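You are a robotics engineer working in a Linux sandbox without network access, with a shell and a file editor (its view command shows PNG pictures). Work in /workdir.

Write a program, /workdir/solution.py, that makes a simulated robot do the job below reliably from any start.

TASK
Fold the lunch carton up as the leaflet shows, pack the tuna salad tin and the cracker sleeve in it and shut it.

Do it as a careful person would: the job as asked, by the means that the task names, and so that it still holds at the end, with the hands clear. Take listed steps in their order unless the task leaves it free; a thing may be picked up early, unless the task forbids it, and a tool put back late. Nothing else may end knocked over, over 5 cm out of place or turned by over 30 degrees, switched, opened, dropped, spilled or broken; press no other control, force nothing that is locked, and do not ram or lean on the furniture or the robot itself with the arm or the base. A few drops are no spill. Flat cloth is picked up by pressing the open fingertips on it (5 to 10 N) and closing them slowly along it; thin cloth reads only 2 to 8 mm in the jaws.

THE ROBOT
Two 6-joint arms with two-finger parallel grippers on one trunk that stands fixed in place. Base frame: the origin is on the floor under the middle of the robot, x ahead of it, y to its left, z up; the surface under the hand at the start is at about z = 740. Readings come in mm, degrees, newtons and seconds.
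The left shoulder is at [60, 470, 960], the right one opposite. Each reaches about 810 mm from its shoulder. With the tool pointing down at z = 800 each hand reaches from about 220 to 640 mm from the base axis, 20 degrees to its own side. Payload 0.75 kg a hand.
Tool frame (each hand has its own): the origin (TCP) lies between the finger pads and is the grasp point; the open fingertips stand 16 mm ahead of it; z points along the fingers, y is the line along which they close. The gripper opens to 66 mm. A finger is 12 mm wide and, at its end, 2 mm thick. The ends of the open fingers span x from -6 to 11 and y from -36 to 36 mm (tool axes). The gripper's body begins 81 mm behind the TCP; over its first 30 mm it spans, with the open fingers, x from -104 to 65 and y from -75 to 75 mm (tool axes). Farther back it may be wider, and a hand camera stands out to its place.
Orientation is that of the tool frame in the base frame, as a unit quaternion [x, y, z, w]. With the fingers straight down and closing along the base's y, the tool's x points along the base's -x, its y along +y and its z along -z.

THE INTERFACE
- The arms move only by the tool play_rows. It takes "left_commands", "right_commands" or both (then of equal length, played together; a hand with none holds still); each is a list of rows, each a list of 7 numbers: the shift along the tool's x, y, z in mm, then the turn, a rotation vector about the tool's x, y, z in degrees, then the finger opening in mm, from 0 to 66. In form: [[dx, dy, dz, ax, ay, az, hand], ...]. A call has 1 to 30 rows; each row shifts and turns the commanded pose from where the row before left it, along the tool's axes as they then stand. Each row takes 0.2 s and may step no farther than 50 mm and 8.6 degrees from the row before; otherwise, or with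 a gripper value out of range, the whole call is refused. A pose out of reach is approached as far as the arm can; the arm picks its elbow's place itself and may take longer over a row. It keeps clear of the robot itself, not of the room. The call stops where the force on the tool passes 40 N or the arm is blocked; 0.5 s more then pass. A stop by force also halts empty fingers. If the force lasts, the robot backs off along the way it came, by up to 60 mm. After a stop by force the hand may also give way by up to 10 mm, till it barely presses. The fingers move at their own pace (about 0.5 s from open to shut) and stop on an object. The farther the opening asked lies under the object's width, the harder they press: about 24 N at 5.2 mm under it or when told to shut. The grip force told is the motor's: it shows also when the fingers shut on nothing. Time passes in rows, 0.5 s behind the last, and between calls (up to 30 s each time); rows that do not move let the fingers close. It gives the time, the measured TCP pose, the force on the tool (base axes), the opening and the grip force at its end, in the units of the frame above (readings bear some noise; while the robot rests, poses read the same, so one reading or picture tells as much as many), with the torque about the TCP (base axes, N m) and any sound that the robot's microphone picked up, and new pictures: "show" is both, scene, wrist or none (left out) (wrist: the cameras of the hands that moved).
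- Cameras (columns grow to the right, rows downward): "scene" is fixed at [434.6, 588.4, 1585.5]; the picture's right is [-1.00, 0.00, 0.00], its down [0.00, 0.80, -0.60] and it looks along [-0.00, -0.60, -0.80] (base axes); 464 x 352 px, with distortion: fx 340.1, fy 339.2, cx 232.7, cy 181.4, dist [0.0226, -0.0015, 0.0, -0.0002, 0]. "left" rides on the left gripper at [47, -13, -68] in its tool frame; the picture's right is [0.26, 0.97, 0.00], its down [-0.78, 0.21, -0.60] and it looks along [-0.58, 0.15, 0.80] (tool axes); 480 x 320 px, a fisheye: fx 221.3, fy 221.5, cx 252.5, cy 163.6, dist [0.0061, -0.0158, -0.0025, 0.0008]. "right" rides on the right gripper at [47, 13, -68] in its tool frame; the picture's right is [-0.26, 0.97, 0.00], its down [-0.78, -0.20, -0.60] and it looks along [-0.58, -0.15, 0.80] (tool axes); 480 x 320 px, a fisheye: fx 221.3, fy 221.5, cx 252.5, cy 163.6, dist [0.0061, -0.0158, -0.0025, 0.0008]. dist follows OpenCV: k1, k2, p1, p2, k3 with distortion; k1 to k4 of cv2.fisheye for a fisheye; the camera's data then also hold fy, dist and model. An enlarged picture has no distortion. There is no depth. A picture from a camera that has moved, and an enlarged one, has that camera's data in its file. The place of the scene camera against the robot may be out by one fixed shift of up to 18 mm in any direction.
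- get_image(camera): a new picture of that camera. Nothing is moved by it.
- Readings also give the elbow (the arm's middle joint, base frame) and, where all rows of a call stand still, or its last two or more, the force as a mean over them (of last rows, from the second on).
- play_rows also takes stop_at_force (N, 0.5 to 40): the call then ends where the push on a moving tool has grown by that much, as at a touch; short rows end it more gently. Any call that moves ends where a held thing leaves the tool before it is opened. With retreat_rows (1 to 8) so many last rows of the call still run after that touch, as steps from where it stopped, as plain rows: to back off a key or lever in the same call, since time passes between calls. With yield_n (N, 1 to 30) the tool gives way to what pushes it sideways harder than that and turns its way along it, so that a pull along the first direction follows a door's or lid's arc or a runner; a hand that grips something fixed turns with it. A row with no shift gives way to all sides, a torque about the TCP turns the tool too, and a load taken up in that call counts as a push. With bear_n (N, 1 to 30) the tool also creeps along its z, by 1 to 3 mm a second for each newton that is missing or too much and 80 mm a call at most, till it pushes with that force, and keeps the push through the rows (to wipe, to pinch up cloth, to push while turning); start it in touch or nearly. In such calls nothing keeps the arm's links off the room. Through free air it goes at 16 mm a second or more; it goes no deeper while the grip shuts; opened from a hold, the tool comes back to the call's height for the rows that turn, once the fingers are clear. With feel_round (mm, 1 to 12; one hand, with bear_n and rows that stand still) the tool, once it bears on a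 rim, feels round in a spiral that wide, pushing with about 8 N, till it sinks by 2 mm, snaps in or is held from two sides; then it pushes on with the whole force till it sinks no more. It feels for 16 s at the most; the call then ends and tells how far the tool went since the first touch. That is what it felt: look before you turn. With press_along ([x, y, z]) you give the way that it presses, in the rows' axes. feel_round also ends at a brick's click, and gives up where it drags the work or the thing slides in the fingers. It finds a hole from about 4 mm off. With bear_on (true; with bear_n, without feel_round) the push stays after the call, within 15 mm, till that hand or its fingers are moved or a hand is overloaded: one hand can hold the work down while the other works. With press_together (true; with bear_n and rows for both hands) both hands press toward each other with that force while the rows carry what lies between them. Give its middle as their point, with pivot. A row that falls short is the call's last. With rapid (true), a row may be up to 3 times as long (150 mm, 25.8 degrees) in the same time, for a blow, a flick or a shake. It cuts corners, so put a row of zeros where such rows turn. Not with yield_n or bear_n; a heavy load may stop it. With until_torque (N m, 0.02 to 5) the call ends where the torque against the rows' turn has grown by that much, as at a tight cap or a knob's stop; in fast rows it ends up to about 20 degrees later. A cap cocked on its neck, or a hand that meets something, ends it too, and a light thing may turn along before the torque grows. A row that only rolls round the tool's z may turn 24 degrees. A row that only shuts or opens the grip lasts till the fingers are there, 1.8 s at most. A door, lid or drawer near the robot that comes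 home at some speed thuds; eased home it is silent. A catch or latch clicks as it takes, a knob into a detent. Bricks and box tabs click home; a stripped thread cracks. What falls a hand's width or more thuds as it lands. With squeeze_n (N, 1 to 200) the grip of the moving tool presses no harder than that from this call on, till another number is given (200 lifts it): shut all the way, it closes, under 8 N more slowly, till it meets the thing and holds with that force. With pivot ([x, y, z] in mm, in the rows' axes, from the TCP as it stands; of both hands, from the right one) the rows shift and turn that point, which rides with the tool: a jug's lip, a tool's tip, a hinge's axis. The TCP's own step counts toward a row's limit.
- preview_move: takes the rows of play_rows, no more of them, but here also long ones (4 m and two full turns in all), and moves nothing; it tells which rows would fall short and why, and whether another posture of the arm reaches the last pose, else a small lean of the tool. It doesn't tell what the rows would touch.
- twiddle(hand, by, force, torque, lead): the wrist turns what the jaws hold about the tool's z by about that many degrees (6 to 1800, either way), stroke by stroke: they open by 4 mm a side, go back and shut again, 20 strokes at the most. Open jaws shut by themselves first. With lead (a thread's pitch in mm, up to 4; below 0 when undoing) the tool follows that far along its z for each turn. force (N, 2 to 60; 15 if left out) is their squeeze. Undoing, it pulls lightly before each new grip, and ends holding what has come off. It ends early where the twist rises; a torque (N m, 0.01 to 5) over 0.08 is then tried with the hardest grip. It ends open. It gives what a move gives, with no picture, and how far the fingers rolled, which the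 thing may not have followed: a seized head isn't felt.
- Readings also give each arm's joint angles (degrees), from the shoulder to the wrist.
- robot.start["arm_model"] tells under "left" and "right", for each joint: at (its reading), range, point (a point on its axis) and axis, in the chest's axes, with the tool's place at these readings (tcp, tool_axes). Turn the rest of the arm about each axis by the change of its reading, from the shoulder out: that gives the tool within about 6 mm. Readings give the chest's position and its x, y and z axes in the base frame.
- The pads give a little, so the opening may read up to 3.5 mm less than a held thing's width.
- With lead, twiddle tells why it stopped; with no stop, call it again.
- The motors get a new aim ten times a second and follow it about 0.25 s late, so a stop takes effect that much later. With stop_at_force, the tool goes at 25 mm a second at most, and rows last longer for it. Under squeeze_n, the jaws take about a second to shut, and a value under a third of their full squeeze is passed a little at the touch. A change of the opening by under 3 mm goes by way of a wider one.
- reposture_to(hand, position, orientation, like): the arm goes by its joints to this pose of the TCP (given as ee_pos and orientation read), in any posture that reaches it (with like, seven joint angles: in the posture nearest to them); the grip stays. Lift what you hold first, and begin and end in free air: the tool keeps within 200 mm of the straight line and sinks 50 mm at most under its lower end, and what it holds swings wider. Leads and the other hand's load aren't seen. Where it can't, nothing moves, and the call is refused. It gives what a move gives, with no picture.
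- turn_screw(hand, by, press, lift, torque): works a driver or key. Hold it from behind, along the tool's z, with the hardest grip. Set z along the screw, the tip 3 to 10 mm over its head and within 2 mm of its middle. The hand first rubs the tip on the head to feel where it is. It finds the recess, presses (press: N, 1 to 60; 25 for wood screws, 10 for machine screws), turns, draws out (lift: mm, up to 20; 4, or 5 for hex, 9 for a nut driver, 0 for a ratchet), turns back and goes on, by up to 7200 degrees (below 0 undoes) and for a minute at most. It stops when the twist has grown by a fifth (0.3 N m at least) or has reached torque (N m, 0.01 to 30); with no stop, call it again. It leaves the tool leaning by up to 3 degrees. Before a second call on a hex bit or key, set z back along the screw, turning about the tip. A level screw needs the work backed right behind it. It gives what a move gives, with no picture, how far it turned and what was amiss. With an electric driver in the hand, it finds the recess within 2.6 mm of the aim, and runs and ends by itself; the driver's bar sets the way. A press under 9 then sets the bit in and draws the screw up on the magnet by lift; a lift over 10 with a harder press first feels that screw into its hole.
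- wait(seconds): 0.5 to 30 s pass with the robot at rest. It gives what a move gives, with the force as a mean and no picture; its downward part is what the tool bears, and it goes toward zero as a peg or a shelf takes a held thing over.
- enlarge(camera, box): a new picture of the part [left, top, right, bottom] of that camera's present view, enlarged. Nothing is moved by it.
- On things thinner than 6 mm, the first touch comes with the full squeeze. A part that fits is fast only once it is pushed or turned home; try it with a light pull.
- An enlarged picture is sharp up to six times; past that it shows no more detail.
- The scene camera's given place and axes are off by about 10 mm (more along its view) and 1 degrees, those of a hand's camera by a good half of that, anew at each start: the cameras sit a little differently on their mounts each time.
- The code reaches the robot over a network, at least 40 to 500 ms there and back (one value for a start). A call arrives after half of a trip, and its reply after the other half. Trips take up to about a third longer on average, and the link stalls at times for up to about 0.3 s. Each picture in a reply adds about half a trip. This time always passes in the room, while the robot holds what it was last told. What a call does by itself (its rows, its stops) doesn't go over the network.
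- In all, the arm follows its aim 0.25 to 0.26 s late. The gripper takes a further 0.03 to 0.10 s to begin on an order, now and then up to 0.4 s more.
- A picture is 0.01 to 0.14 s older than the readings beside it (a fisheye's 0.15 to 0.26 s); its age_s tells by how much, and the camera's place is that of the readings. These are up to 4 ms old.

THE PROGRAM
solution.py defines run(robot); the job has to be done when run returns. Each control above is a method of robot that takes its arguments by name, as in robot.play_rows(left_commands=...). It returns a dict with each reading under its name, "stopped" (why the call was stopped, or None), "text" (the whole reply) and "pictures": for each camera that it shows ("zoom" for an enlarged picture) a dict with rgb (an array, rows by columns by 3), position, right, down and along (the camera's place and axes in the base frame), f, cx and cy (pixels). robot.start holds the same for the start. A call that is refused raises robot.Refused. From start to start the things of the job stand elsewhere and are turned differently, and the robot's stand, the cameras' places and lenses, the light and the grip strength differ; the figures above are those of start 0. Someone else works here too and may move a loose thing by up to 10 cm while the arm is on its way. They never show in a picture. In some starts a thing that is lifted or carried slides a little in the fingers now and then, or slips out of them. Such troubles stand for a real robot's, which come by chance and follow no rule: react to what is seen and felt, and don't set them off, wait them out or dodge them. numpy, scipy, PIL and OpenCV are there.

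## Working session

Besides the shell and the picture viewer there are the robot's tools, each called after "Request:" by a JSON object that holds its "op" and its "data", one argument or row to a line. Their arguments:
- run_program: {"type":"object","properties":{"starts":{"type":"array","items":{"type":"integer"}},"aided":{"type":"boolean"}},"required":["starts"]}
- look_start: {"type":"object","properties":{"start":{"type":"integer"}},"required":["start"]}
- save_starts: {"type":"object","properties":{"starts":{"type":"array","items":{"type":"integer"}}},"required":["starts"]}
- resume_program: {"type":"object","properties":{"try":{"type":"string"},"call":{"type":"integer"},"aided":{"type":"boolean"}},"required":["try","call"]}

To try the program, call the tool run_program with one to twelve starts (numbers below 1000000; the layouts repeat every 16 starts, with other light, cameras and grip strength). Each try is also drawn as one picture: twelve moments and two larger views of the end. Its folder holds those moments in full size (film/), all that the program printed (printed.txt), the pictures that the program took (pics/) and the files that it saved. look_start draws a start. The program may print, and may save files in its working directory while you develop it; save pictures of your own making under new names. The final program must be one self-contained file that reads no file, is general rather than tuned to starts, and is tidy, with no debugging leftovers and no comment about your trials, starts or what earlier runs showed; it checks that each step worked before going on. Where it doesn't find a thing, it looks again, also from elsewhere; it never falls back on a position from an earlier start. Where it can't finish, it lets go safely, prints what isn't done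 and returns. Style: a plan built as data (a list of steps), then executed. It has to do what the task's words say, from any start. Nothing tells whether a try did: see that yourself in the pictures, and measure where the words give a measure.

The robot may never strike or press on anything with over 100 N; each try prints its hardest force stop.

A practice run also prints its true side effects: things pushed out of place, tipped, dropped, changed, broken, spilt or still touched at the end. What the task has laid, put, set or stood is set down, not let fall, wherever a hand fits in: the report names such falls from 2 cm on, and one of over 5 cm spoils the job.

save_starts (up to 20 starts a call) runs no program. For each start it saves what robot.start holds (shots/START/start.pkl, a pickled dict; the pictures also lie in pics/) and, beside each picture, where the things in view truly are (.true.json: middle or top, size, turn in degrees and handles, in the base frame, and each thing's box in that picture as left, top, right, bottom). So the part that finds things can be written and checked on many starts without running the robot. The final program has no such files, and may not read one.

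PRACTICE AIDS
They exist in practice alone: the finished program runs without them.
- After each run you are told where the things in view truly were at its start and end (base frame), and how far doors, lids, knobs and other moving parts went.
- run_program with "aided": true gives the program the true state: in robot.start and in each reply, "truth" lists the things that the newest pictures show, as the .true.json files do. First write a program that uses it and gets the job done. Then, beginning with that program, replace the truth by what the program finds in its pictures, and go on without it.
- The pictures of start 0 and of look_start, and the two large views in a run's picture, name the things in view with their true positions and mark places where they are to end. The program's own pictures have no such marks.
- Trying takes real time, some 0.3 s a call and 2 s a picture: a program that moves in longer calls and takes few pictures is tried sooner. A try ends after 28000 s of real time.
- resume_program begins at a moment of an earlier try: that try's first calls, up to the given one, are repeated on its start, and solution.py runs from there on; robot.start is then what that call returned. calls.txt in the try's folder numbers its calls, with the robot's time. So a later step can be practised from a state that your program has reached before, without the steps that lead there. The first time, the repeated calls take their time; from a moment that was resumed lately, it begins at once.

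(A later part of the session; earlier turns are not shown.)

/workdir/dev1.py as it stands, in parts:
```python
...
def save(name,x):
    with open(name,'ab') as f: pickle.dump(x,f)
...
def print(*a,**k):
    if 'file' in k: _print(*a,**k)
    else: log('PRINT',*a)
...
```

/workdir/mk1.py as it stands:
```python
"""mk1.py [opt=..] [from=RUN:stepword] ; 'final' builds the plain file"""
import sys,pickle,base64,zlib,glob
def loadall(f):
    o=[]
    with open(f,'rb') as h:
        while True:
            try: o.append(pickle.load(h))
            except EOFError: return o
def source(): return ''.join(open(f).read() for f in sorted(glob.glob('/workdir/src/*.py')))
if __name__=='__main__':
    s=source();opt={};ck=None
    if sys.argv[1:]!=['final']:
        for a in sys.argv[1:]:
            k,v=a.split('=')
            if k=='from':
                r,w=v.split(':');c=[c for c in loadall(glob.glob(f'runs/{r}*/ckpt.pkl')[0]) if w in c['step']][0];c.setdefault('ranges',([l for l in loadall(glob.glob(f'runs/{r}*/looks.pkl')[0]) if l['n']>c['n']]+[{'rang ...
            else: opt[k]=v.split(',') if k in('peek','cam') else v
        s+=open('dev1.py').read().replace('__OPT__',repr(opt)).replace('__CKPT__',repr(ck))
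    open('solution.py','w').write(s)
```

```bash
cd /workdir && sed -n 1,380p src/e_steps.py
```

```text
# ------------------------------------------------------------ the workplace

class Hinge:
    """A crease: a point on it, the panel's way when flat and when square, and the way along it to the hand."""

    def __init__(self, point, flat, square, side, facing=1):
        self.point, self.flat, self.square, self.side, self.facing = point, flat, square, side, facing

    def out(self, angle):
        return np.cos(np.radians(angle)) * self.flat + np.sin(np.radians(angle)) * self.square

    def at(self, angle, radius, inward=0.0):
        return self.point + radius * self.out(angle) + inward * self.out(angle + 90)

    def next_crease(self, angle, radius):
        """The parallel crease at the panel's far end."""
        return Hinge(self.at(angle, radius), self.out(angle), self.out(angle + 90), self.side, self.facing)

    def side_crease(self, angle, radius, facing=1):
        """The crease up the panel's side."""
        return Hinge(self.at(angle, radius), self.side, self.out(angle + 90), self.out(angle), facing)

    def pose(self, point, plane, lean, gap, finger=0, push=(0, 0, 0)):
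        """Jaws parallel to a panel at angle plane; their middle, or the tip of finger -1 or 1, at the point."""
        c, s = np.cos(np.radians(lean)), np.sin(np.radians(lean))
        z = -c * self.out(plane) - s * self.side
        x = self.facing * (c * self.side - s * self.out(plane))
        return Pose(point - finger * gap / 2 * self.out(plane + 90), np.c_[x, np.cross(z, x), z], gap, push)


class Job(Arms):
    """The arms at work on the carton: where things are, looking, and which hand holds what."""

    def __init__(self, robot):
        super().__init__(robot, World())
        self.way_down, self.picked = {}, set()
        self.middle = 0.0

    @property
    def heading(self):
        return self.world.state[PLACE][2]

    def fold(self, name):
        return self.world.state[FOLDS][NAMES.index(name)]

    def at(self, u, v, z, hand="left"):
        """A point of the carton's frame, with v counted toward the given hand."""
        axes, origin = carton_frame(self.world.state)
        return origin + axes @ [u, v * SIGN[hand], z]

    def ahead(self):
        return turn(Z, self.heading)[:, 0]

    def aside(self, hand):
        return turn(Z, self.heading)[:, 1] * SIGN[hand]

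    def spot(self, hand, point, azimuth, tilt, roll, gap):
        """A pose in the carton's frame, given for the left hand and mirrored for the right one."""
        return Pose(self.at(*point, hand), aim(self.heading + azimuth * SIGN[hand], tilt, roll * SIGN[hand]), gap)

    def wall(self, hand, name, v, facing=1):
        end = 1 if name == "back" else -1
        return Hinge(self.at(end * WALL_U, v, HALF_CARD, hand), end * self.ahead(), Z, self.aside(hand), facing)

    def side(self, hand, u, z=HALF_CARD, facing=1):
        return Hinge(self.at(u, SIDE_V, z, hand), self.aside(hand), Z, -self.ahead(), facing)

    def view(self, hand):
        self.wait(0.5)
        return View(hand, self.robot.get_image(camera=hand)["pictures"][hand], self.joints(hand))

    def scene_view(self):
        """The table in front of the robot as the fixed camera sees it with both arms out of the way."""
        self.travel({hand: Pose((330, 480 * SIGN[hand], 900), aim(0, 0), OPEN) for hand in HANDS})
        whole = View("scene", self.robot.start["pictures"]["scene"])
        corners = whole.pixels(([[x, y, TABLE] for x in (190, 650) for y in (-270, 320)] - whole.eye) @ whole.axes)
        box = np.clip([corners.min(0), corners.max(0)], 0, np.array(whole.clear.shape[::-1]) - 1)
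        return View("scene", self.robot.enlarge(camera="scene", box=box.ravel().tolist())["pictures"]["zoom"])

    def withdraw(self, *hands, v=135):
        """Takes hands to where they overlook the carton from their own side."""
        self.travel({hand: self.spot(hand, (-10, v, 190), -90, 14, 0, OPEN) for hand in hands})

    def look(self, expected=None, hands=HANDS):
        """Measures the carton through the hands' cameras, given the ranges hoped for of creases just worked on."""
        views = [self.view(hand) for hand in hands]
        for reach, enough in ((14, 0.55), (110, 0.4)):
            state, ranges, agreement = self.world.locate(views, reach, expected or {})
            if agreement > enough:
                self.world.state, self.world.ranges = state, ranges
                return
        raise Trouble("the carton isn't to be seen where it should be")

    def let_go(self, *hands, v=135):
        """Ends the holds of these hands and withdraws them."""
        for hand in hands:
            pose, hold = self.goal[hand].but(), self.holds.pop(hand, None)
            if hold in ("front wall", "lid"):
                self.go(hand, pose)
                self.go(hand, pose.but(gap=40))
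                self.go(hand, pose.back(80, 40))
            elif hold:
                self.go(hand, pose.but(15 * Z), pose.but(30 * Z).back(80))
        self.withdraw(*hands, v=v)

    def back_off(self):
        """After trouble: sets down what is carried, opens the hands and takes them back the way they point."""
        holds, self.holds = self.holds, {}
        self.anchor()
        self.drop_goals()
        for hand in sorted(HANDS, key=holds.__contains__):
            with suppress(Trouble):
                if holds.get(hand) not in (None, "press", "lid") and self.opening(hand) > 1:
                    over, down = self.way_down[hand]
                    self.go(hand, self.goal[hand].but((over.tip - self.goal[hand].tip) * Z), over, down, step=15)
            with suppress(Trouble):
                self.go(hand, self.goal[hand].but(gap=max(self.opening(hand) + 8, 30)), squeeze_n=200)
                self.go(hand, self.goal[hand].but(10 * Z).back(70), step=20)
        self.withdraw(*HANDS)

    def grip(self, hand, pose, *later):
        """Slides the open jaws over a card's edge and shuts them on it."""
        self.choose_wrist(hand, pose.back(80), pose, *later)
        self.go(hand, pose.back(80, 44))
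        self.go(hand, pose.but(gap=44), step=20)
        self.settle(hand)
        self.go(hand, pose.but(gap=0))
        if not 1 < self.opening(hand) < 6:
            raise Trouble(f"the {hand} hand did not get hold of the card")

    def press(self, hand, pose, force):
        """Holds the carton down with the fingertips."""
        self.choose_wrist(hand, pose.but(30 * Z).back(70), pose)
        self.go(hand, pose.but(30 * Z).back(70), pose.but(9 * Z))
        self.settle(hand)
        self.go(hand, pose, pose.but(push=-force / 3 * Z), pose.but(push=-force * Z), step=3)
        self.holds[hand] = "press"

    def front_pose(self, hand, angle, lean):
        wall = self.wall(hand, "front", 35)
        return wall.pose(wall.at(angle, 43), angle, lean, 0)

    def hold_front(self, hand, x, heading, lean=35, force=16):
        """Grips the front wall, slides the carton to x and the heading, and holds it down there."""
        def moved(pose):
            swing = turn(Z, heading - self.heading)
            return Pose([x, self.middle, TABLE] + swing @ (pose.tip - self.at(0, 0, 0)), swing @ pose.axes, 0)

        if self.holds.get(hand) != "front wall":
            if self.holds:
                self.let_go(*HANDS)
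                self.look()
            upright = self.front_pose(hand, 88, lean)
            self.grip(hand, self.front_pose(hand, self.fold("front"), lean),
                      moved(upright), moved(self.front_pose(hand, 45, lean)).but(60 * Z))
            self.go(hand, upright, step=5)
            self.holds[hand] = "front wall"
        pose = moved(self.goal[hand])
        self.way_down[hand] = pose, pose
        self.go(hand, self.goal[hand].but(), pose, pose.but(push=-force * Z), step=10)
        self.world.state[PLACE] = x, self.middle, heading
        self.look()


# -------------------------------------------------------- finding the blank

# Points of the blank to look at, each with the hand's azimuth, tilt, roll and distance.
SURVEY = [((20, 20), -80, 20, 0, 210), ((60, 0), -110, 40, -40, 190), ((0, 60), -60, 50, -85, 160),
          ((-20, -40), -100, 20, -90, 140), ((120, 20), -35, 55, -20, 170), ((0, -70), -95, 55, 15, 150),
          ((40, 100), -120, 25, 50, 130), ((90, -20), -45, 15, 85, 150), ((-10, 0), -85, 50, 95, 170),
          ((20, 40), -110, 45, 150, 160), ((60, -30), -75, 55, 185, 180), ((30, 20), -20, 20, 160, 150)]


def find_blank(job):
    """Finds the flat blank, and uses it as a target to learn where hands and cameras truly are."""
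    job.world = World()
    job.drop_goals()
    views = [job.scene_view()]
    job.world.state = job.world.locate(views, 130, {})[0]
    for hand in HANDS:
        for (x, y), azimuth, tilt, roll, distance in SURVEY:
            point = 390 + x, job.at(x, 0, 0)[1] + y * SIGN[hand], TABLE
            pose = Pose(point, aim(azimuth * SIGN[hand], tilt, roll * SIGN[hand]), OPEN).back(distance)
            with suppress(Trouble):
                job.travel({hand: pose})
                views.append(job.view(hand))
        job.withdraw(hand, v=260)
    job.withdraw(*HANDS)
    last = [job.view(hand) for hand in HANDS]
    fitting = job.world.calibrate(views + last)
    cameras = [view.camera for view in fitting]
    if min(map(cameras.count, HANDS)) < len(SURVEY) * 2 / 3 or not set(last) <= set(fitting):
        raise Trouble("the pictures of the flat blank don't agree")
    job.world.assume({name: (-3, 3) for name in NAMES[1:]})


def square_blank(job):
    """Drags the blank square to the robot, between the two things that are to be packed."""
    right, left = sorted(find_item(job, item, hand)[1] for item, hand in zip((TIN, SLEEVE), HANDS))
    job.middle = np.clip(min(max(10, right + 280), (left + right) / 2), 0, 40)
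    job.withdraw(*HANDS)
    job.look()
    target = np.array([382, job.middle, 0])

    def touching(lift, force):
        return {hand: [Pose(job.at(10 + np.clip(start[2] * SIGN[hand], -22, 22), 112, 4.5 + lift, hand),
                            aim(-90 * SIGN[hand], 35), 0, -force * Z)] for hand in HANDS}

    for _ in range(5):
        start = job.world.state[PLACE].copy()
        if (abs(start - target) < [12, 15, 5]).all():
            return
        for hand, path in touching(0, 0).items():
            job.choose_wrist(hand, *path)
        job.move(touching(130, 0))
        job.move(touching(15, 0))
        job.move(touching(0, 0), step=4)
        for share in np.linspace(0, 1.15, 6):
            job.world.state[PLACE] = start + share * (target - start)
            job.move(touching(0, 6), step=8)
        job.move(touching(30, 0), step=10)
        job.withdraw(*HANDS)
        job.look()
    raise Trouble("the blank won't slide")


# --------------------------------------------------------- folding the tray
# Card keeps only a good half of a fold, so each crease is bent far beyond square.

def scoop_front(job, hand):
    """Presses a fingertip against the flat front wall's cut edge and lifts the wall by friction."""
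    wall, hold, lean = job.wall(hand, "front", 30), job.goal[OTHER[hand]], 47

    def tip(angle, radius):
        return wall.pose(wall.at(angle, radius), 80 + 0.6 * angle, lean, OPEN, -1)

    def braced(poses, step):
        job.move({hand: poses, OTHER[hand]: [hold.but(push=hold.push - p.push * [0.8, 0.8, 0]) for p in poses]}, step)

    start = tip(0, 69).but(3 * Z)
    job.choose_wrist(hand, start.but(70 * Z), *(tip(angle, 62) for angle in (0, 25, 50, 75)))
    job.go(hand, start.but(70 * Z), start.but(12 * Z))
    job.settle(hand)
    job.go(hand, start, start.but(push=-5 * Z), step=3)
    height = 3 + job.miss(hand)[2]

    def lifting(angle, lift):
        return tip(angle, 62).but(height * wall.out(90 + 0.6 * angle),
                                  push=lift * wall.out(angle + 90) - 12 * wall.out(angle))

    braced(3 * [lifting(0, -3)], 6)
    braced([lifting(angle, 4) for angle in range(5, 76, 10)], 8)
    braced([tip(45, 87), tip(45, 87).back(70)], 15)


def raise_front(job, hand):
    """Scoops the wall off the table while the other hand holds the blank down, and pushes it over."""
    job.press(OTHER[hand], job.spot(OTHER[hand], (30, 0, 5), -120, 45, -30, 0), 22)
    job.look()
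    for _ in range(4):
        if job.fold("front") < 16:
            scoop_front(job, hand)
            job.withdraw(hand)
            job.look({"front": (16, 45)})
    wall, start = job.wall(hand, "front", 22), job.fold("front")
    if start < 16:
        raise Trouble("the front wall stays flat")

    def pushing(angle, force=0):
        point = wall.at(angle, 62, -HALF_CARD) - 14 * wall.out(max(80, angle))
        return wall.pose(point, 80, 40, OPEN, -1, force * wall.out(angle + 90))

    job.choose_wrist(hand, pushing(start), pushing(157))
    job.go(hand, pushing(start).but(10 * wall.flat + 40 * Z))
    job.go(hand, pushing(start).but(10 * wall.flat), pushing(start), step=12)
    job.go(hand, *(pushing(angle, 3) for angle in np.linspace(start + 10, 157, 10)), step=10)
    job.wait(20)
    job.world.assume({f"{side} front ear": (-34, 6) for side in HANDS})
    job.go(hand, *(pushing(angle) for angle in np.linspace(140, 70, 5)), pushing(70).back(60), step=15)
    job.let_go(*HANDS)


def raise_back(job):
    """Tips the blank up by its front wall, puts a finger under the lid and sweeps it over."""
    job.hold_front("right", 370, 20, lean=50, force=0)
    wall, hold, aside = job.wall("left", "back", 42), job.goal["right"], job.aside("left")

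    def under(angle, radius=179, tilt=58):
        axes = aim(job.heading - 85, tilt, -90)
        return Pose(wall.at(angle, radius, np.interp(angle, [10, 90, 135], [-18, -8, -4])) - 33 * axes[:, 1], axes, OPEN)

    start = max(10, job.fold("back") - 8)
    sweep = [under(angle) for angle in np.linspace(start, 130, 12)]
    sweep += [under(138, 179, 25), under(140, 110, 25), under(142, 52, 25)]
    job.choose_wrist("left", sweep[0].but(60 * aside + 50 * Z), *sweep[::2])
    job.go("left", sweep[0].but(70 * aside + 90 * Z), sweep[0].but(60 * aside))
    if start == 10:
        job.go("right", job.front_pose("right", 46, 50).but(35 * Z), step=8)
    job.go("left", sweep[0], step=15)
    job.go("right", hold, step=8)
    job.let_go("right")
    job.press("right", job.spot("right", (10, 136, 5), -90, 45, 0, 0), 22)
    job.go("left", *sweep, step=16)
    job.go("left", under(153, 52, 25), step=3)
    job.wait(25)
    job.world.assume({f"{side} back ear": (-34, 10) for side in HANDS})
    job.go("left", under(140, 52, 25), under(135, 179, 25), under(125), under(100), under(75), step=20)
    job.go("left", under(75).but(120 * aside))
    job.let_go(*HANDS)


def fold_front_ear(job, hand):
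    """Sweeps the ear round with one finger and pinches it flat against its wall."""
    job.hold_front(OTHER[hand], 396, -5 * SIGN[hand], force=22)
    ear = job.wall(hand, "front", EAR_V).side_crease(job.fold("front"), 38, -1)

    def sweeping(angle, force=0):
        point = ear.at(angle, np.interp(angle, [20, 100, 170], [32, 26, 23]), -HALF_CARD)
        slant, clear = np.interp(angle, [0, 90, 170], [26, 22, 3]), np.interp(angle, [0, 40, 130, 176], [3, 11, 9, 4])
        gap = np.clip((point - ear.point) @ ear.out(90 - slant) + clear, 0, OPEN)
        return ear.pose(point, -slant, 23, gap, 1, force * ear.out(angle + 90))

    start = sweeping(min(job.fold(hand + " front ear"), -11) - 20)
    job.choose_wrist(hand, start.but(50 * ear.flat + 50 * Z), *(sweeping(angle) for angle in range(0, 181, 30)))
    job.go(hand, start.but(50 * ear.flat + 60 * Z), start.but(40 * ear.flat + 10 * Z), start, step=25)
    job.go(hand, *(sweeping(angle, np.interp(angle, [90, 150], [2, 0])) for angle in range(0, 177, 16)), step=7)
    job.go(hand, sweeping(176).but(gap=0))
    job.go(hand, sweeping(130), sweeping(100).but(gap=50))
    job.go(hand, sweeping(100).but(50 * ear.flat + 20 * Z, 50))


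def fold_back_ear(job, hand):
    """Pushes the ear round with shut fingers."""
    if OTHER[hand] not in job.holds:
        job.hold_front(OTHER[hand], 390, 0, force=22)
    ear = job.wall(hand, "back", EAR_V).side_crease(job.fold("back") + 4, 38)

    def pushing(angle, force=0, clear=5):
        axes = aim(job.heading + np.interp(angle, [0, 90], [-100, -58]) * SIGN[hand], 48)
        return Pose(ear.at(angle, 32, -clear), axes, 0, force * ear.out(angle + 90))

    angles = np.linspace(min(job.fold(hand + " back ear"), -12), 145, 11)
    start, sweep = pushing(angles[0], clear=16), [pushing(angle, 1) for angle in angles]
    job.choose_wrist(hand, start.back(60), *sweep[::2])
    job.go(hand, start.but(70 * ear.flat + 70 * Z), start.but(40 * ear.flat + 10 * Z), start, step=25)
    job.go(hand, *sweep, step=8)
    job.go(hand, *(pushing(angle) for angle in np.linspace(130, 75, 4)), step=10)
    job.go(hand, pushing(75).back(70))


def raise_side(job, hand):
    """Lifts the carton by its front wall, sets it down on a finger under the outer wall and folds that up."""
    holder, job.clicked = OTHER[hand], False
    job.hold_front(holder, 405, 8 * SIGN[hand])
    side, hold = job.side(hand, -15), job.goal[holder]
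    lean = 82 if job.fold(holder + " outer") > 80 else 63

    def under(angle):
        return side.pose(side.at(angle, 51, -HALF_CARD), np.interp(angle, [31, 90], [25, 58]), 12, OPEN, -1)

    start = side.pose(side.at(0, 44, 55), 8, 12, OPEN, -1)
    job.choose_wrist(hand, start.back(100), start, *(under(angle) for angle in range(31, 91, 14)))
    job.go(hand, start.but(105 * side.flat + 78 * Z), start.but(105 * side.flat + 8 * Z))
    lifted = job.front_pose(holder, lean, 35)
    job.go(holder, hold.but(), lifted.but(88 * Z), step=10)
    job.go(hand, start.but(30 * side.flat), start, step=12)
    job.move({hand: [under(31)], holder: [lifted.but(45 * Z), hold.but(), hold]}, step=6)
    job.go(hand, *(under(angle) for angle in np.linspace(40, 88, 5)), step=10)
    job.go(hand, *(under(angle) for angle in np.linspace(75, 35, 4)), step=12)
    job.go(hand, under(35).back(100))


def rolling(job, hand, angle):
    """The jaws astride the upright outer wall, with the inner wall turned over by this angle."""
    top = job.side(hand, np.interp(angle, [90, 150], [-5, 0]), 64.5, -1)
    slant = np.interp(angle, [0, 90, 160, 180], [55, 42, 5, -8])
    radius = np.interp(angle, [0, 90, 155, 170, 180], [28, 37, 56, 55, 50])
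    point = top.at(90 + angle, radius, -HALF_CARD) + 6.7 * top.out(90 + min(angle, 90))
```

```bash
cd /workdir && sed -n 381,743p src/e_steps.py
```

```text
    gap = (2 - (point - top.point) @ top.flat) / np.cos(np.radians(slant))
    return top.pose(point, 90 - slant, 15, max(gap, 56 if angle < 90 else 15.5), 1)


def pinch_down(job, hand):
    """From astride the double wall: pinches it lightly, slides down it and leaves."""
    end = rolling(job, hand, 180)
    job.go(hand, end.but(10 * Z), step=3)
    job.go(hand, end.but(10 * Z, 0))
    job.go(hand, end.but(-10 * Z, 0), step=2, squeeze_n=4)
    job.go(hand, end.but(-9 * Z, 14, 1.5 * job.aside(hand)))
    job.go(hand, end.but(-8 * Z, 24))
    job.go(hand, end.but(10 * Z, 40), squeeze_n=200)
    over = end.but(67 * Z + 7 * job.ahead(), 40)
    job.go(hand, over, over.but(5 * Z + 60 * job.aside(hand)))


def crease_top(job, hand, start):
    """Bends the crease at the outer wall's top on its own, so that it will push the tab down into the slot."""
    top = job.side(hand, -5, 64.5, -1)

    def bending(angle, radius=17, force=0):
        gap = (2 + radius * np.sin(np.radians(max(angle, 60)))) / np.cos(np.radians(55))
        return top.pose(top.at(90 + angle, radius, -HALF_CARD), 35, 15, max(gap, 33), 1, -force * Z)

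    job.go(hand, bending(start, 30), bending(start), step=6)
    job.go(hand, bending(70, force=2), bending(90, force=5), *2 * [bending(112, force=8)], step=3)
    job.go(hand, bending(80), bending(start + 20), bending(start + 20, 34), step=5)


def roll_side(job, hand):
    """Straddles the side flap, rolls its inner wall over the ears and wipes it down toward the slot."""
    holder, first = OTHER[hand], job.fold(OTHER[hand] + " outer") < 80
    if job.fold(hand + " outer") < 22:
        raise_side(job, hand)
    if holder not in job.holds:
        job.hold_front(holder, 405, 8 * SIGN[hand])

    def rising(share):
        side = job.side(hand, -5, facing=-1)
        return side.pose(side.at(17 + 73 * share, 108 - 12 * share, -2), 40, 15, max(share - 0.2, 0) * 70, 1)

    def lid_pose(back, lid):
        crease = job.wall(holder, "back", 42, -1).next_crease(back, WALL_HEIGHT)
        return crease.pose(crease.at(lid, 62.5), lid, 45, 0, push=-2 * Z)

    aside, side = job.aside(hand), job.side(hand, -5, facing=-1)
    straight = job.fold(hand + " top") + job.fold(hand + " inner") < 60
    if straight:
        entry = [rising(0).but(50 * aside + 110 * Z), rising(0).but(50 * aside + 4 * Z), rising(0)]
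        lifting = [*map(rising, (0.2, 0.4, 0.6, 0.8, 1)), *(rolling(job, hand, angle) for angle in range(10, 51, 10))]
    else:
        lifting = [side.pose(side.at(angle, 30, -HALF_CARD), 10 + angle / 2, 15, OPEN, -1) for angle in (46, 60, 75, 90)]
        entry = [lifting[0].back(70).but(70 * Z), lifting[0].back(70), lifting[0]]
    closing = [rolling(job, hand, angle) for angle in range(70 if straight else 110, 181, 10)]
    job.choose_wrist(hand, *entry, *lifting, rolling(job, hand, 0), *closing)
    job.go(hand, *entry, step=25)
    if first:
        job.let_go(holder)
        job.look()
        job.grip(holder, lid_pose(job.fold("back"), job.fold("lid")), lid_pose(86, 2))
        job.holds[holder] = "lid"
        job.go(holder, lid_pose(86, 2), step=3)
    job.go(hand, *lifting, step=5)
    crease_top(job, hand, 22 if straight else 65)
    job.go(hand, *closing, step=4)
    pinch_down(job, hand)
    if first:
        job.let_go(*HANDS)


def latch_side(job, hand):
    """Presses on the top of the double wall, and pinches it again, until its tab has clicked into the slot."""
    if OTHER[hand] not in job.holds:
        job.hold_front(OTHER[hand], 400, 0)
    job.press(hand, job.spot(hand, (-3, 69, 66), -90, 56, 180, 0), 10)
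    job.let_go(hand)
    if not job.clicked:
        end = rolling(job, hand, 180)
        way = [end.but(70 * Z + 60 * job.aside(hand), 40), end.but(65 * Z, 40)]
        job.choose_wrist(hand, *way, end)
        job.go(hand, *way)
        job.go(hand, end.but(15 * Z, 40), step=10)
        pinch_down(job, hand)
    if not job.clicked:
        raise Trouble("no click was heard")
    job.world.assume({f"{hand} {name}": (88, 92) for name in ("front ear", "back ear", "outer", "top", "inner")})


def place_tray(job):
    job.middle = 20
    job.hold_front("right", 356, 0, force=0)
    job.let_go(*HANDS)


# ------------------------------------------------------------------ packing

def sight_item(job, item, hand, height, middle, reach):
    """Place of the item as the hand's camera sees it now, or None."""
    view = job.view(hand)
    place, sure = item_lying(view, camera_of(view, job.world.state), item, height, middle, reach)
    return place if sure > 0.4 else None


def find_item(job, item, first):
    """Looks over one half of the table after the other; gives the item's x, y and heading."""
    for hand in (first, OTHER[first]):
        for x, y in ((340, 330), (420, 410), (270, 260), (430, 260)):
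            job.travel({hand: Pose((x, y * SIGN[hand], TABLE + 190), aim(-90 * SIGN[hand], 25, 180), OPEN)})
            place = sight_item(job, item, hand, TABLE, (400, 290 * SIGN[hand]), 230)
            if place is not None:
                return place
        job.withdraw(hand)
    raise Trouble(f"the {item.name} isn't to be seen")


def in_tray(job, item, hand):
    """Looks into the tray from above; tells whether the item lies in it."""
    job.withdraw(OTHER[hand], v=260)
    job.travel({hand: Pose(job.at(-25, 0, 125), aim(job.heading, 21, 180), OPEN)})
    place = sight_item(job, item, hand, TABLE + 2 * HALF_CARD, job.at(0, 0, 0), 50)
    return place is not None and np.linalg.norm(place[:2] - job.at(0, 0, 0)[:2]) < 60


def pick_item(job, item, hand, place):
    """Grips the item across its width, looking again from just above it."""
    for _ in range(3):
        azimuth = (place[2] + 90 * SIGN[hand] + 90) % 180 - 90 - 90 * SIGN[hand]
        pose = Pose([*place[:2], TABLE + 9] + 14 * turn(Z, azimuth)[:, 0], aim(azimuth, 21, 180), OPEN)
        if np.linalg.norm(job.goal[hand].tip - pose.tip - 30 * Z) < 12:
            job.go(hand, pose.but(20 * Z))
            job.settle(hand)
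            job.go(hand, pose, step=8)
            job.settle(hand)
            job.go(hand, pose.but(gap=0))
            if abs(job.opening(hand) - item.size[1]) < 5:
                job.holds[hand], job.way_down[hand] = item.name, (pose.but(100 * Z, 0), pose.but(gap=0))
                job.picked.add(item)
                return
            job.go(hand, pose, pose.but(60 * Z))
            break
        job.choose_wrist(hand, pose.but(80 * Z), pose)
        job.go(hand, pose.but(60 * Z), pose.but(30 * Z))
        place = sight_item(job, item, hand, TABLE, place, 60)
        if place is None:
            break
    raise Trouble(f"the {item.name} wasn't where it had been seen")


def carrying(job, item, hand, middle, lean):
    """The pose that puts the item's middle at a point, going by how the camera sees it lie in the fingers."""
    view, now = job.view(hand), job.pose(hand)
    (x, z, tilt), _ = fit_box(view, camera_of(view, job.world.state), item,
                              lambda n: (now.axes @ turn(Y, -n[2]), now.tip + now.axes @ [n[0], 0, n[1]]),
                              np.array([-13.0, -5, 21]))
    tilt = np.clip(tilt - np.clip(tilt - 21, -5, 5), 10, 35)
    axes = turn(job.ahead(), lean) @ aim(job.heading, tilt, 180)
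    return Pose(middle - axes @ [np.clip(x, -30, 5), 0, np.clip(z, -6, 10)], axes, 0)


def pack_item(job, item, first, v, lean, height):
    """Lays the item in the tray, clear of the side walls where the lid's wings will go."""
    if item in job.picked and in_tray(job, item, first):
        return
    place = find_item(job, item, first)
    hand = "left" if place[1] > job.at(0, 0, 0)[1] else "right"
    job.withdraw(OTHER[hand])
    pick_item(job, item, hand, place)
    job.go(hand, job.goal[hand].but(40 * Z))
    over = Pose(job.at(-5, v, height + 85), aim(job.heading, 21, 180), 0)
    job.choose_wrist(hand, over.but(200 * job.aside(hand)), over)
    job.go(hand, over.but(200 * job.aside(hand)))
    job.look(hands=[OTHER[hand]])
    job.withdraw(OTHER[hand], v=260)
    job.go(hand, Pose(job.at(-5, v, height + 85), over.axes, 0))
    down = carrying(job, item, hand, job.at(1, v, height), lean)
    job.go(hand, down.but(65 * Z))
    job.settle(hand)
    job.go(hand, down.but(12 * Z), step=15)
    job.settle(hand)
    job.go(hand, down, step=4)
    del job.holds[hand]
    job.go(hand, down.but(gap=item.size[1] + 4))
    job.go(hand, down.back(110, item.size[1] + 4), step=15)
    if not in_tray(job, item, hand):
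        raise Trouble(f"the {item.name} isn't to be seen in the tray")


# ----------------------------------------------------------------- shutting

def hold_ridge(job, hand):
    if job.holds.get(hand) != "press":
        if job.holds:
            job.let_go(*HANDS)
            job.look()
        job.press(hand, job.spot(hand, (-13, 71, 68), -90, 52, 180, 44), 18)
        job.look()


def lid_crease(job, hand, v, back):
    return job.wall(hand, "back", v).next_crease(back, WALL_HEIGHT)


def fold_wing(job, hand):
    """Turns the wing in by its edge, then pinches it flat against the lid."""
    hold_ridge(job, OTHER[hand])
    wing = lid_crease(job, hand, WING_V, job.fold("back")).side_crease(job.fold("lid"), 52)
    if job.fold(hand + " wing") < 40:
        arc = [wing.pose(wing.at(angle, 22), angle, 45, 0) for angle in np.linspace(job.fold(hand + " wing"), 110, 12)]
        rest = wing.pose(wing.at(60, 22), 60, 45, 0)
        job.grip(hand, *arc)
        job.go(hand, *arc, step=5)
        job.go(hand, arc[-3], rest, step=5)
        job.go(hand, rest.but(gap=30))
        job.go(hand, rest.back(70, 30))

    def pinching(depth, gap, force=0):
        return wing.pose(wing.at(180, depth), 0, 20, gap, push=-force * wing.flat)

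    job.choose_wrist(hand, pinching(-70, OPEN), pinching(44, 0))
    job.go(hand, pinching(-80, OPEN), pinching(-40, OPEN), step=25)
    job.go(hand, pinching(32, OPEN, 2), step=6)
    job.go(hand, pinching(36, 56, 1), pinching(39, 46, 1), pinching(42, 30, 1), pinching(44, 15, 1), step=3)
    job.go(hand, *4 * [pinching(44, 0)])
    job.go(hand, pinching(38, 40), pinching(25, OPEN), pinching(-70, OPEN), step=15)


def fold_tuck(job):
    hold_ridge(job, "right")
    tuck = lid_crease(job, "left", -5, job.fold("back")).next_crease(job.fold("lid"), LID_LENGTH)

    def holding(angle):
        return tuck.pose(tuck.at(angle, 20), angle, 42, 0)

    arc = [holding(angle) for angle in np.linspace(job.fold("tuck"), 100, 10)]
    job.choose_wrist("left", arc[0].back(80), *arc)
    job.go("left", arc[0].back(80, 44).but(100 * tuck.side))
    job.grip("left", *arc)
    job.go("left", *arc, step=5)
    job.go("left", holding(75), holding(55), step=5)
    job.go("left", holding(55).but(gap=30))
    job.go("left", holding(55).back(70, 30))


def tuck_crease(job, ajar, back=91):
    return lid_crease(job, "left", -20, back).next_crease(180 - ajar - back, LID_LENGTH)


def pressing(job, ajar, gap, force):
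    """The rear fingertip on the lid, the front one clear above the front wall."""
    tuck = tuck_crease(job, ajar)
    return tuck.pose(tuck.at(0, -42, -HALF_CARD), 2 * ajar - 96, 25, gap, -1,
                     force * tuck.square + min(force, 1) * tuck.flat)


def tuck_in(job):
    """Takes lid and tuck flap in the fork of the jaws and steers the flap in behind the front wall."""
    job.press("right", job.spot("right", (-20, 79.5, 66), -90, 44, -90, 0), 20)
    job.look()
    back = job.fold("back")

    def forking(ajar, tucked, slant, force, back=91, seat=2):
        tuck = tuck_crease(job, ajar, back)
        return tuck.pose(tuck.at(tucked, 42, -HALF_CARD), ajar - 90 + slant, 25, 46, 1,
                         force * tuck.square - seat * tuck.flat)

    ajar = 180 - back - job.fold("lid")
    slant = 0.6 * (68 - ajar)
    start = forking(ajar, job.fold("tuck") - 10, slant, 0, back, 0)
    swing = [forking(a, np.interp(a, [55, 85], [115, 104]), 0.7 * (67 - a), np.interp(a, [55, 75], [1, 2]))
             for a in range(82, 27, -6) if a < ajar]
    job.choose_wrist("left", start.but(25 * Z), *swing[::3])
    job.go("left", start.but(25 * Z + 90 * job.aside("left")), start.but(20 * Z), start)
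    job.go("left", *(forking(ajar, tucked, slant, 0, back) for tucked in (70, 85, 100)), step=4)
    job.go("left", *swing, pressing(job, 24, 46, 1), pressing(job, 18, 52, 1.5), pressing(job, 12, 58, 2), step=3)
    job.let_go("right", v=240)


def shut_lid(job):
    """Tucks the flap in, unless it is in, and keeps the lid pressed down until its crease has set."""
    job.let_go(*job.holds)
    job.look()
    ajar = 180 - job.fold("back") - job.fold("lid")
    if ajar > 30:
        tuck_in(job)
    else:
        job.withdraw("right", v=240)
        job.travel({"left": pressing(job, ajar, 64, 0).but(40 * Z)})
        job.go("left", pressing(job, ajar, 64, 0), step=8)
    job.go("left", pressing(job, 6, 64, 2), pressing(job, 0, 64, 3), step=2)
    job.wait(30)
    job.go("left", pressing(job, 0, 64, 0).but(70 * Z), step=5)


# ----------------------------------------------------------------- the plan

# A step names what it does, how, and the range of angles in which it has to leave certain creases.
Step = namedtuple("Step", "name action arguments creases")
SIDES = ("right", "left")

PLAN = [
    Step("find the blank", find_blank, (), None),
    Step("square the blank", square_blank, (), None),
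    Step("raise the front wall", raise_front, ("right",), {"front": (80, 95)}),
    Step("raise the back wall", raise_back, (), {"back": (69, 96)}),
    *(step for hand in HANDS for step in (
        Step(f"fold the {hand} front ear in", fold_front_ear, (hand,), {f"{hand} front ear": (65, 120)}),
        Step(f"fold the {hand} back ear in", fold_back_ear, (hand,), {f"{hand} back ear": (48, 100)}))),
    *(step for hand in SIDES for step in (
        Step(f"raise the {hand} side wall", raise_side, (hand,), {f"{hand} outer": (18, 62)}),
        Step(f"roll the {hand} inner wall in", roll_side, (hand,),
             {f"{hand} outer": (80, 100), f"{hand} top": (30, 130), f"{hand} inner": (30, 150)}),
        Step(f"latch the {hand} tab", latch_side, (hand,), {}))),
    Step("place the tray", place_tray, (), {}),
    Step("pack the tuna salad tin", pack_item, (TIN, "left", -30, -15, 18), {}),
    Step("pack the cracker sleeve", pack_item, (SLEEVE, "right", 26, 0, 25), {}),
    *(Step(f"fold the {hand} lid wing", fold_wing, (hand,), {f"{hand} wing": (87, 104)}) for hand in SIDES),
    Step("fold the tuck flap", fold_tuck, (), {"tuck": (33, 70)}),
    Step("shut the lid", shut_lid, (), {"lid": (85, 98), "tuck": (60, 118)}),
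]


def faults(job, step):
    """Looks at the carton and names the creases that don't stand as the step has to leave them."""
    job.look(step.creases)
    return ", ".join(f"the {name} crease stands at {job.fold(name):.0f} degrees"
                     for name, (low, high) in step.creases.items() if not low <= job.fold(name) <= high)


def carry_out(job, step):
    """Does a step and checks the carton afterwards."""
    step.action(job, *step.arguments)
    if step.creases is not None:
        job.withdraw(*(hand for hand in HANDS if hand not in job.holds))
        amiss = faults(job, step)
        if amiss:
            raise Trouble(amiss)


def attempt(job, step):
    """Tries a step a few times, backing off and looking again after trouble; tells whether it got done."""
    for count in range(4):
        try:
            if count and step.creases is not None:
                job.withdraw(*HANDS, v=100 + 35 * count)
                if not faults(job, step) and step.creases:
                    return True
            carry_out(job, step)
            return True
        except (Trouble, job.robot.Refused) as trouble:
            print(f"Trying to {step.name}: {trouble}")
            with suppress(Trouble, job.robot.Refused):
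                job.back_off()
    return False


def run(robot):
    job = Job(robot)
    for number, step in enumerate(PLAN):
        if not attempt(job, step):
            print("Not done:", "; ".join(left.name for left in PLAN[number:]))
            return
    print("The carton is folded, packed and shut.")
```

```bash
cd /workdir && ls runs/092_start6 runs/092_start6/film; grep -n -B12 -A14 "slipped" runs/092_start6/log.txt | cut -c1-170; for s in 3 6 10; do tail -4 runs/092_start$s/log.txt | cut -c1-200; done
```

```text
runs/092_start6:
calls.txt
ckpt.pkl
film
film.png
log.txt
looks.pkl
moves.txt
pics
printed.txt
solution.py
views.pkl

runs/092_start6/film:
00_0s.png
01_41s.png
02_79s.png
03_127s.png
04_179s.png
05_273s.png
06_358s.png
07_500s.png
08_687s.png
09_850s.png
10_995s.png
11_1106s.png
54-  LOOK 390 [354.5  20.2  -0.4] err [ 1.5  2.  -0.4] ag 0.55 tilt 0 F=90 B=82 WIDE
55-  LOOK 399 [352.8  19.2  -0.1] err [ 0.5  0.1 -0.1] ag 0.64 tilt 0 F=87(nan) B=83(nan) lo=90 lt=90 
56-STEP pack the tuna salad tin 399 742.3
57-  ITEM 402 tuna [371.6 299.1  75.9] [374.4 301.8  76.  749.    0. ]
58-  ITEM 406 tuna [372.2 298.9  76.4] [374.4 301.8  76.  749.    0. ]
59-  LOOK 417 [353.1  19.    0.2] err [ 0.8 -0.2  0.1] ag 0.74 tilt 0 F=88(nan) B=83(nan) lbe=90 
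60-  ITEM 436 tuna [353.1 -10.9  -0.7] [352.   -9.1   0.  752.    0. ]
61-  LOOK 441 [353.3  19.9  -0.1] err [ 0.9  0.8 -0.2] ag 0.65 tilt 0 F=87(nan) B=83(nan) 
62-STEP pack the cracker sleeve 441 794.0
63-  ITEM 444 crac [ 388.  -303.5   82.9] [ 387.6 -302.2   83.   749.     0. ]
64-  ITEM 448 crac [ 388.5 -303.    83.1] [ 387.6 -302.2   83.   749.     0. ]
65-   TEXT 455 pack_item:8 ['stopped in row 2 (right hand): the held thing left the tool; the comma']
66:PRINT Trying to pack the cracker sleeve: the cracker sleeve slipped out of the fingers
67-  LOOK 469 [353.1  19.4   0.1] err [0.7 0.2 0. ] ag 0.65 tilt 0 F=88(nan) B=83(nan) 
68-  ITEM 473 crac None [ 391.7 -289.3   84.   749.     0. ]
69-  ITEM 476 crac [ 392.  -291.5   84.5] [ 391.7 -289.3   84.   749.     0. ]
70-  ITEM 480 crac [ 392.1 -289.6   83. ] [ 391.7 -289.3   84.   749.     0. ]
71-  LOOK 492 [352.6  18.7   0.1] err [ 0.3 -0.5  0.1] ag 0.58 tilt 0 F=86(nan) B=83(nan) 
72-  ITEM 510 crac [352.   46.3  -0.6] [351.2  45.9   0.  752.    0. ]
73-  LOOK 515 [353.   20.4  -0.2] err [ 0.9 -0.2  0.1] ag 0.66 tilt 0 F=89(nan) B=83(nan) 
74-STEP fold the right lid wing 515 887.9
75-  LOOK 524 [352.5  19.8  -0.1] err [ 0.4 -1.   0.2] ag 0.74 tilt 0 F=89 B=83 
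76-  LOOK 545 [351.9  20.8  -0.1] err [-0.2 -0.1  0.1] ag 0.74 tilt 0 F=89 B=84 rw=96(92) 
77-STEP fold the left lid wing 545 941.0
78-  LOOK 551 [351.9  24.1  -0.3] err [ 0.6  1.4 -0.3] ag 0.66 tilt 0 F=86(nan) B=85(nan) 
79-  LOOK 560 [351.8  23.5  -0.2] err [ 0.6  0.7 -0.2] ag 0.62 tilt 0 F=87 B=84 rt=90(94) ri=90(85) 
80-  LOOK 580 [351.8  23.6   0.2] err [-0.3  0.6  0.4] ag 0.63 tilt 0 F=87 B=85 lw=94(92) 
  LOOK 585 [351.5  16.2  -0.7] err [-0.7  0.9 -0.1] ag 0.72 tilt 0 F=89(nan) B=85(nan) T=49 li=90(85) ri=90(85) 
  LOOK 594 [351.7  16.3  -0.7] err [-0.6  1.1 -0.1] ag 0.71 tilt 0 F=89 B=85 T=48 ri=90(85) 
  LOOK 608 [348.9  13.    0.1] err [-0.6 -1.8  0.4] ag 0.74 tilt 0 F=89(nan) B=92(nan) L=91(nan) T=78(nan) ri=90(85) 
DONE 608 1133.1
  LOOK 602 [351.6  22.3  -0.1] err [ 0.2  1.3 -0.2] ag 0.67 tilt 0 F=88(nan) B=85(nan) T=45(49) 
  LOOK 611 [351.5  21.9  -0.1] err [ 0.3  0.9 -0.1] ag 0.71 tilt 0 F=89 B=85 T=45(49) 
  LOOK 625 [347.9  18.9  -0.1] err [-0.5 -1.8  0.5] ag 0.67 tilt 0 F=90(nan) B=92(nan) L=91(nan) T=60(nan) ri=90(85) 
DONE 625 1105.6
  LOOK 593 [353.5  22.2  -0.9] err [-0.4  0.2 -0. ] ag 0.69 tilt 0 F=89(nan) B=85(nan) T=48 ri=90(84) 
  LOOK 602 [353.7  22.9  -0.7] err [-0.1  1.   0.1] ag 0.66 tilt 0 F=90(88) B=85 T=47 rt=90(95) ri=90(84) 
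  LOOK 616 [348.   19.   -1.3] err [-0.8 -2.2  0.1] ag 0.74 tilt 0 F=91(nan) B=91(nan) L=92(nan) T=89(nan) ri=90(85) 
DONE 616 1125.2
```

View /workdir/runs/092_start10/film.png

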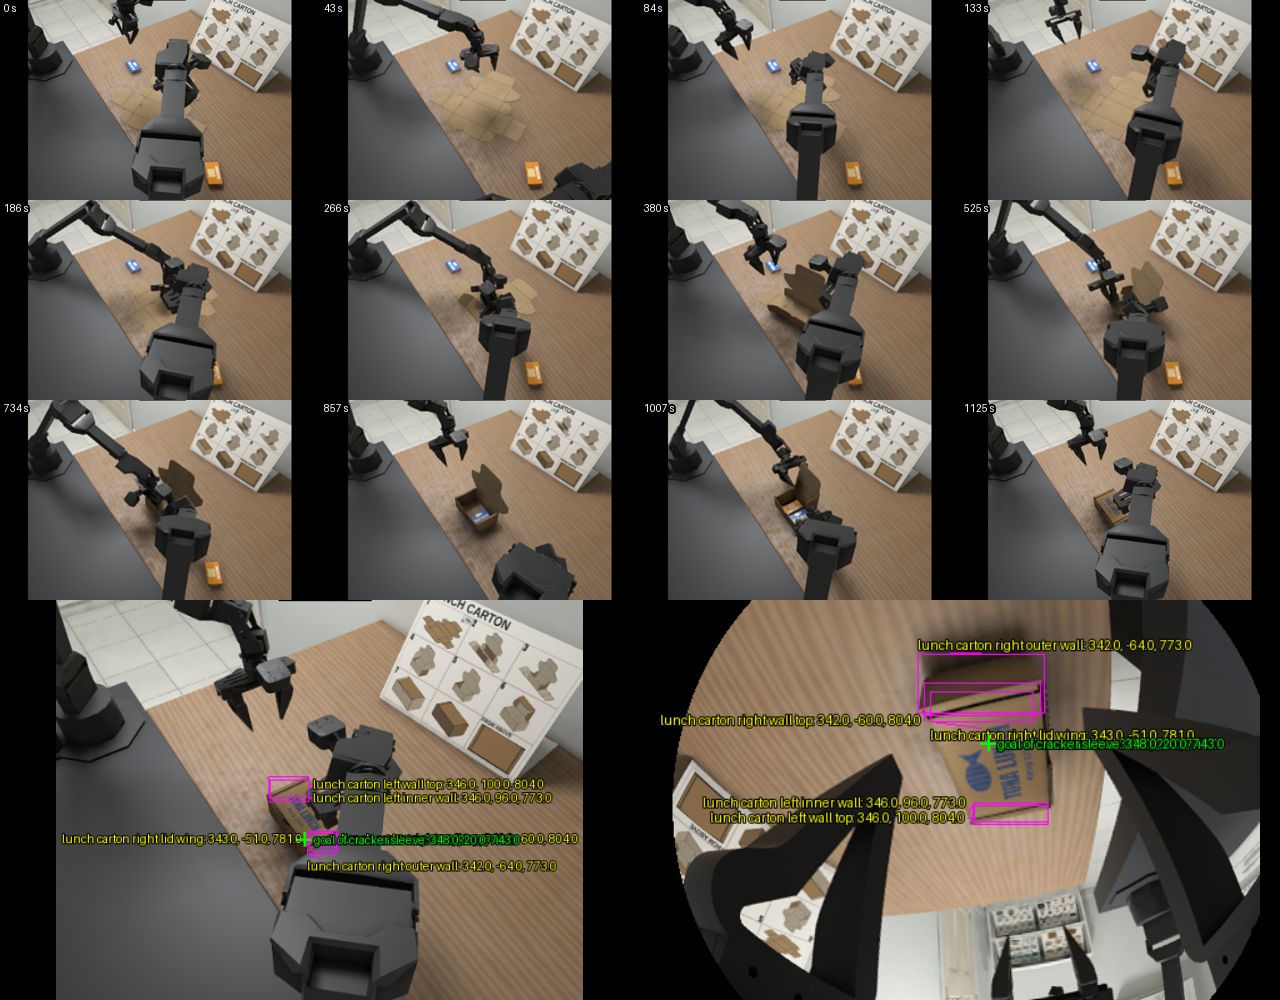

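```bash
cd /workdir && python3 mk1.py && cat ed.py && grep -n "" runs/092_start6/moves.txt | grep -E "^[0-9]+:45[0-9] " | cut -c1-160
```

```text
def ed(f,*pairs):
    f=f if '.' in f else __import__('glob').glob(f'/workdir/src/{f}_*.py')[0]
    s=open(f).read()
    for a,b in zip(pairs[::2],pairs[1::2]):
        if s.count(a)!=1: print('!!',s.count(a),a[:70]);continue
        s=s.replace(a,b)
    open(f,'w').write(s)
def fn(f,name,new,after=None):
    """replace (or insert after another) a top-level function or a method"""
    import re
    f=f if '.' in f else __import__('glob').glob(f'/workdir/src/{f}_*.py')[0]
    s=open(f).read();m=re.search(r'^( *)(def|class) '+(after or name)+r'[(:]',s,re.M);ind=len(m[1])
    e=re.compile(r'\n+(?= {0,%d}\S)|\n*\Z'%ind).search(s,m.end())
    new=new.strip('\n')
    s=s[:e.start()]+('\n\n' if ind else '\n\n\n')+new+s[e.start():] if after else s[:m.start()]+new+s[e.start() if new else e.end():]
    open(f,'w').write(s)
254:453 pick_item:8 r at [  36.8 -308.9    8.7] miss [-0.8  0.  -0.3] F [1.4 1.  2.3] g 66.1 
255:454 pick_item:10 r at [  36.9 -309.2    7.9] miss [-0.7 -0.2 -1.1] F [ 0.4 -0.2  4.7] g 46.7 
```

```bash
cd /workdir && cat mont.py; python3 - <<'E'
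import glob
from PIL import Image
ims=[]
for s in (10,3):
    f=sorted(glob.glob(f'runs/092_start{s}/pics/*.png'))[-2:]
    print(f)
    for x in f: ims.append(Image.open(x).crop((170,10,370,200)).resize((500,475),Image.LANCZOS))
m=Image.new('RGB',(1000,950))
for i,im in enumerate(ims): m.paste(im,(500*(i%2),475*(i//2)))
m.save('v/m.png')
E
```

```text
import sys,cv2,numpy as np,glob,os
def mont(files,out,cols=3,scale=1.0):
    ims=[cv2.imread(f) for f in files]
    H=max(i.shape[0] for i in ims);W=max(i.shape[1] for i in ims)
    rows=(len(ims)+cols-1)//cols
    M=np.zeros((rows*H,cols*W,3),np.uint8)
    for k,(f,i) in enumerate(zip(files,ims)):
        i=i.copy();cv2.putText(i,os.path.basename(f)[:-4],(3,14),0,0.5,(0,255,0),1)
        M[k//cols*H:k//cols*H+i.shape[0],k%cols*W:k%cols*W+i.shape[1]]=i
    if scale!=1: M=cv2.resize(M,None,fx=scale,fy=scale,interpolation=cv2.INTER_CUBIC if scale>1 else cv2.INTER_AREA)
    cv2.imwrite(out,M)
if __name__=='__main__':
    mont(sys.argv[3:],'v/m.png',int(sys.argv[1]),float(sys.argv[2]))
['runs/092_start10/pics/670_left.png', 'runs/092_start10/pics/672_right.png']
['runs/092_start3/pics/662_left.png', 'runs/092_start3/pics/664_right.png']
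```

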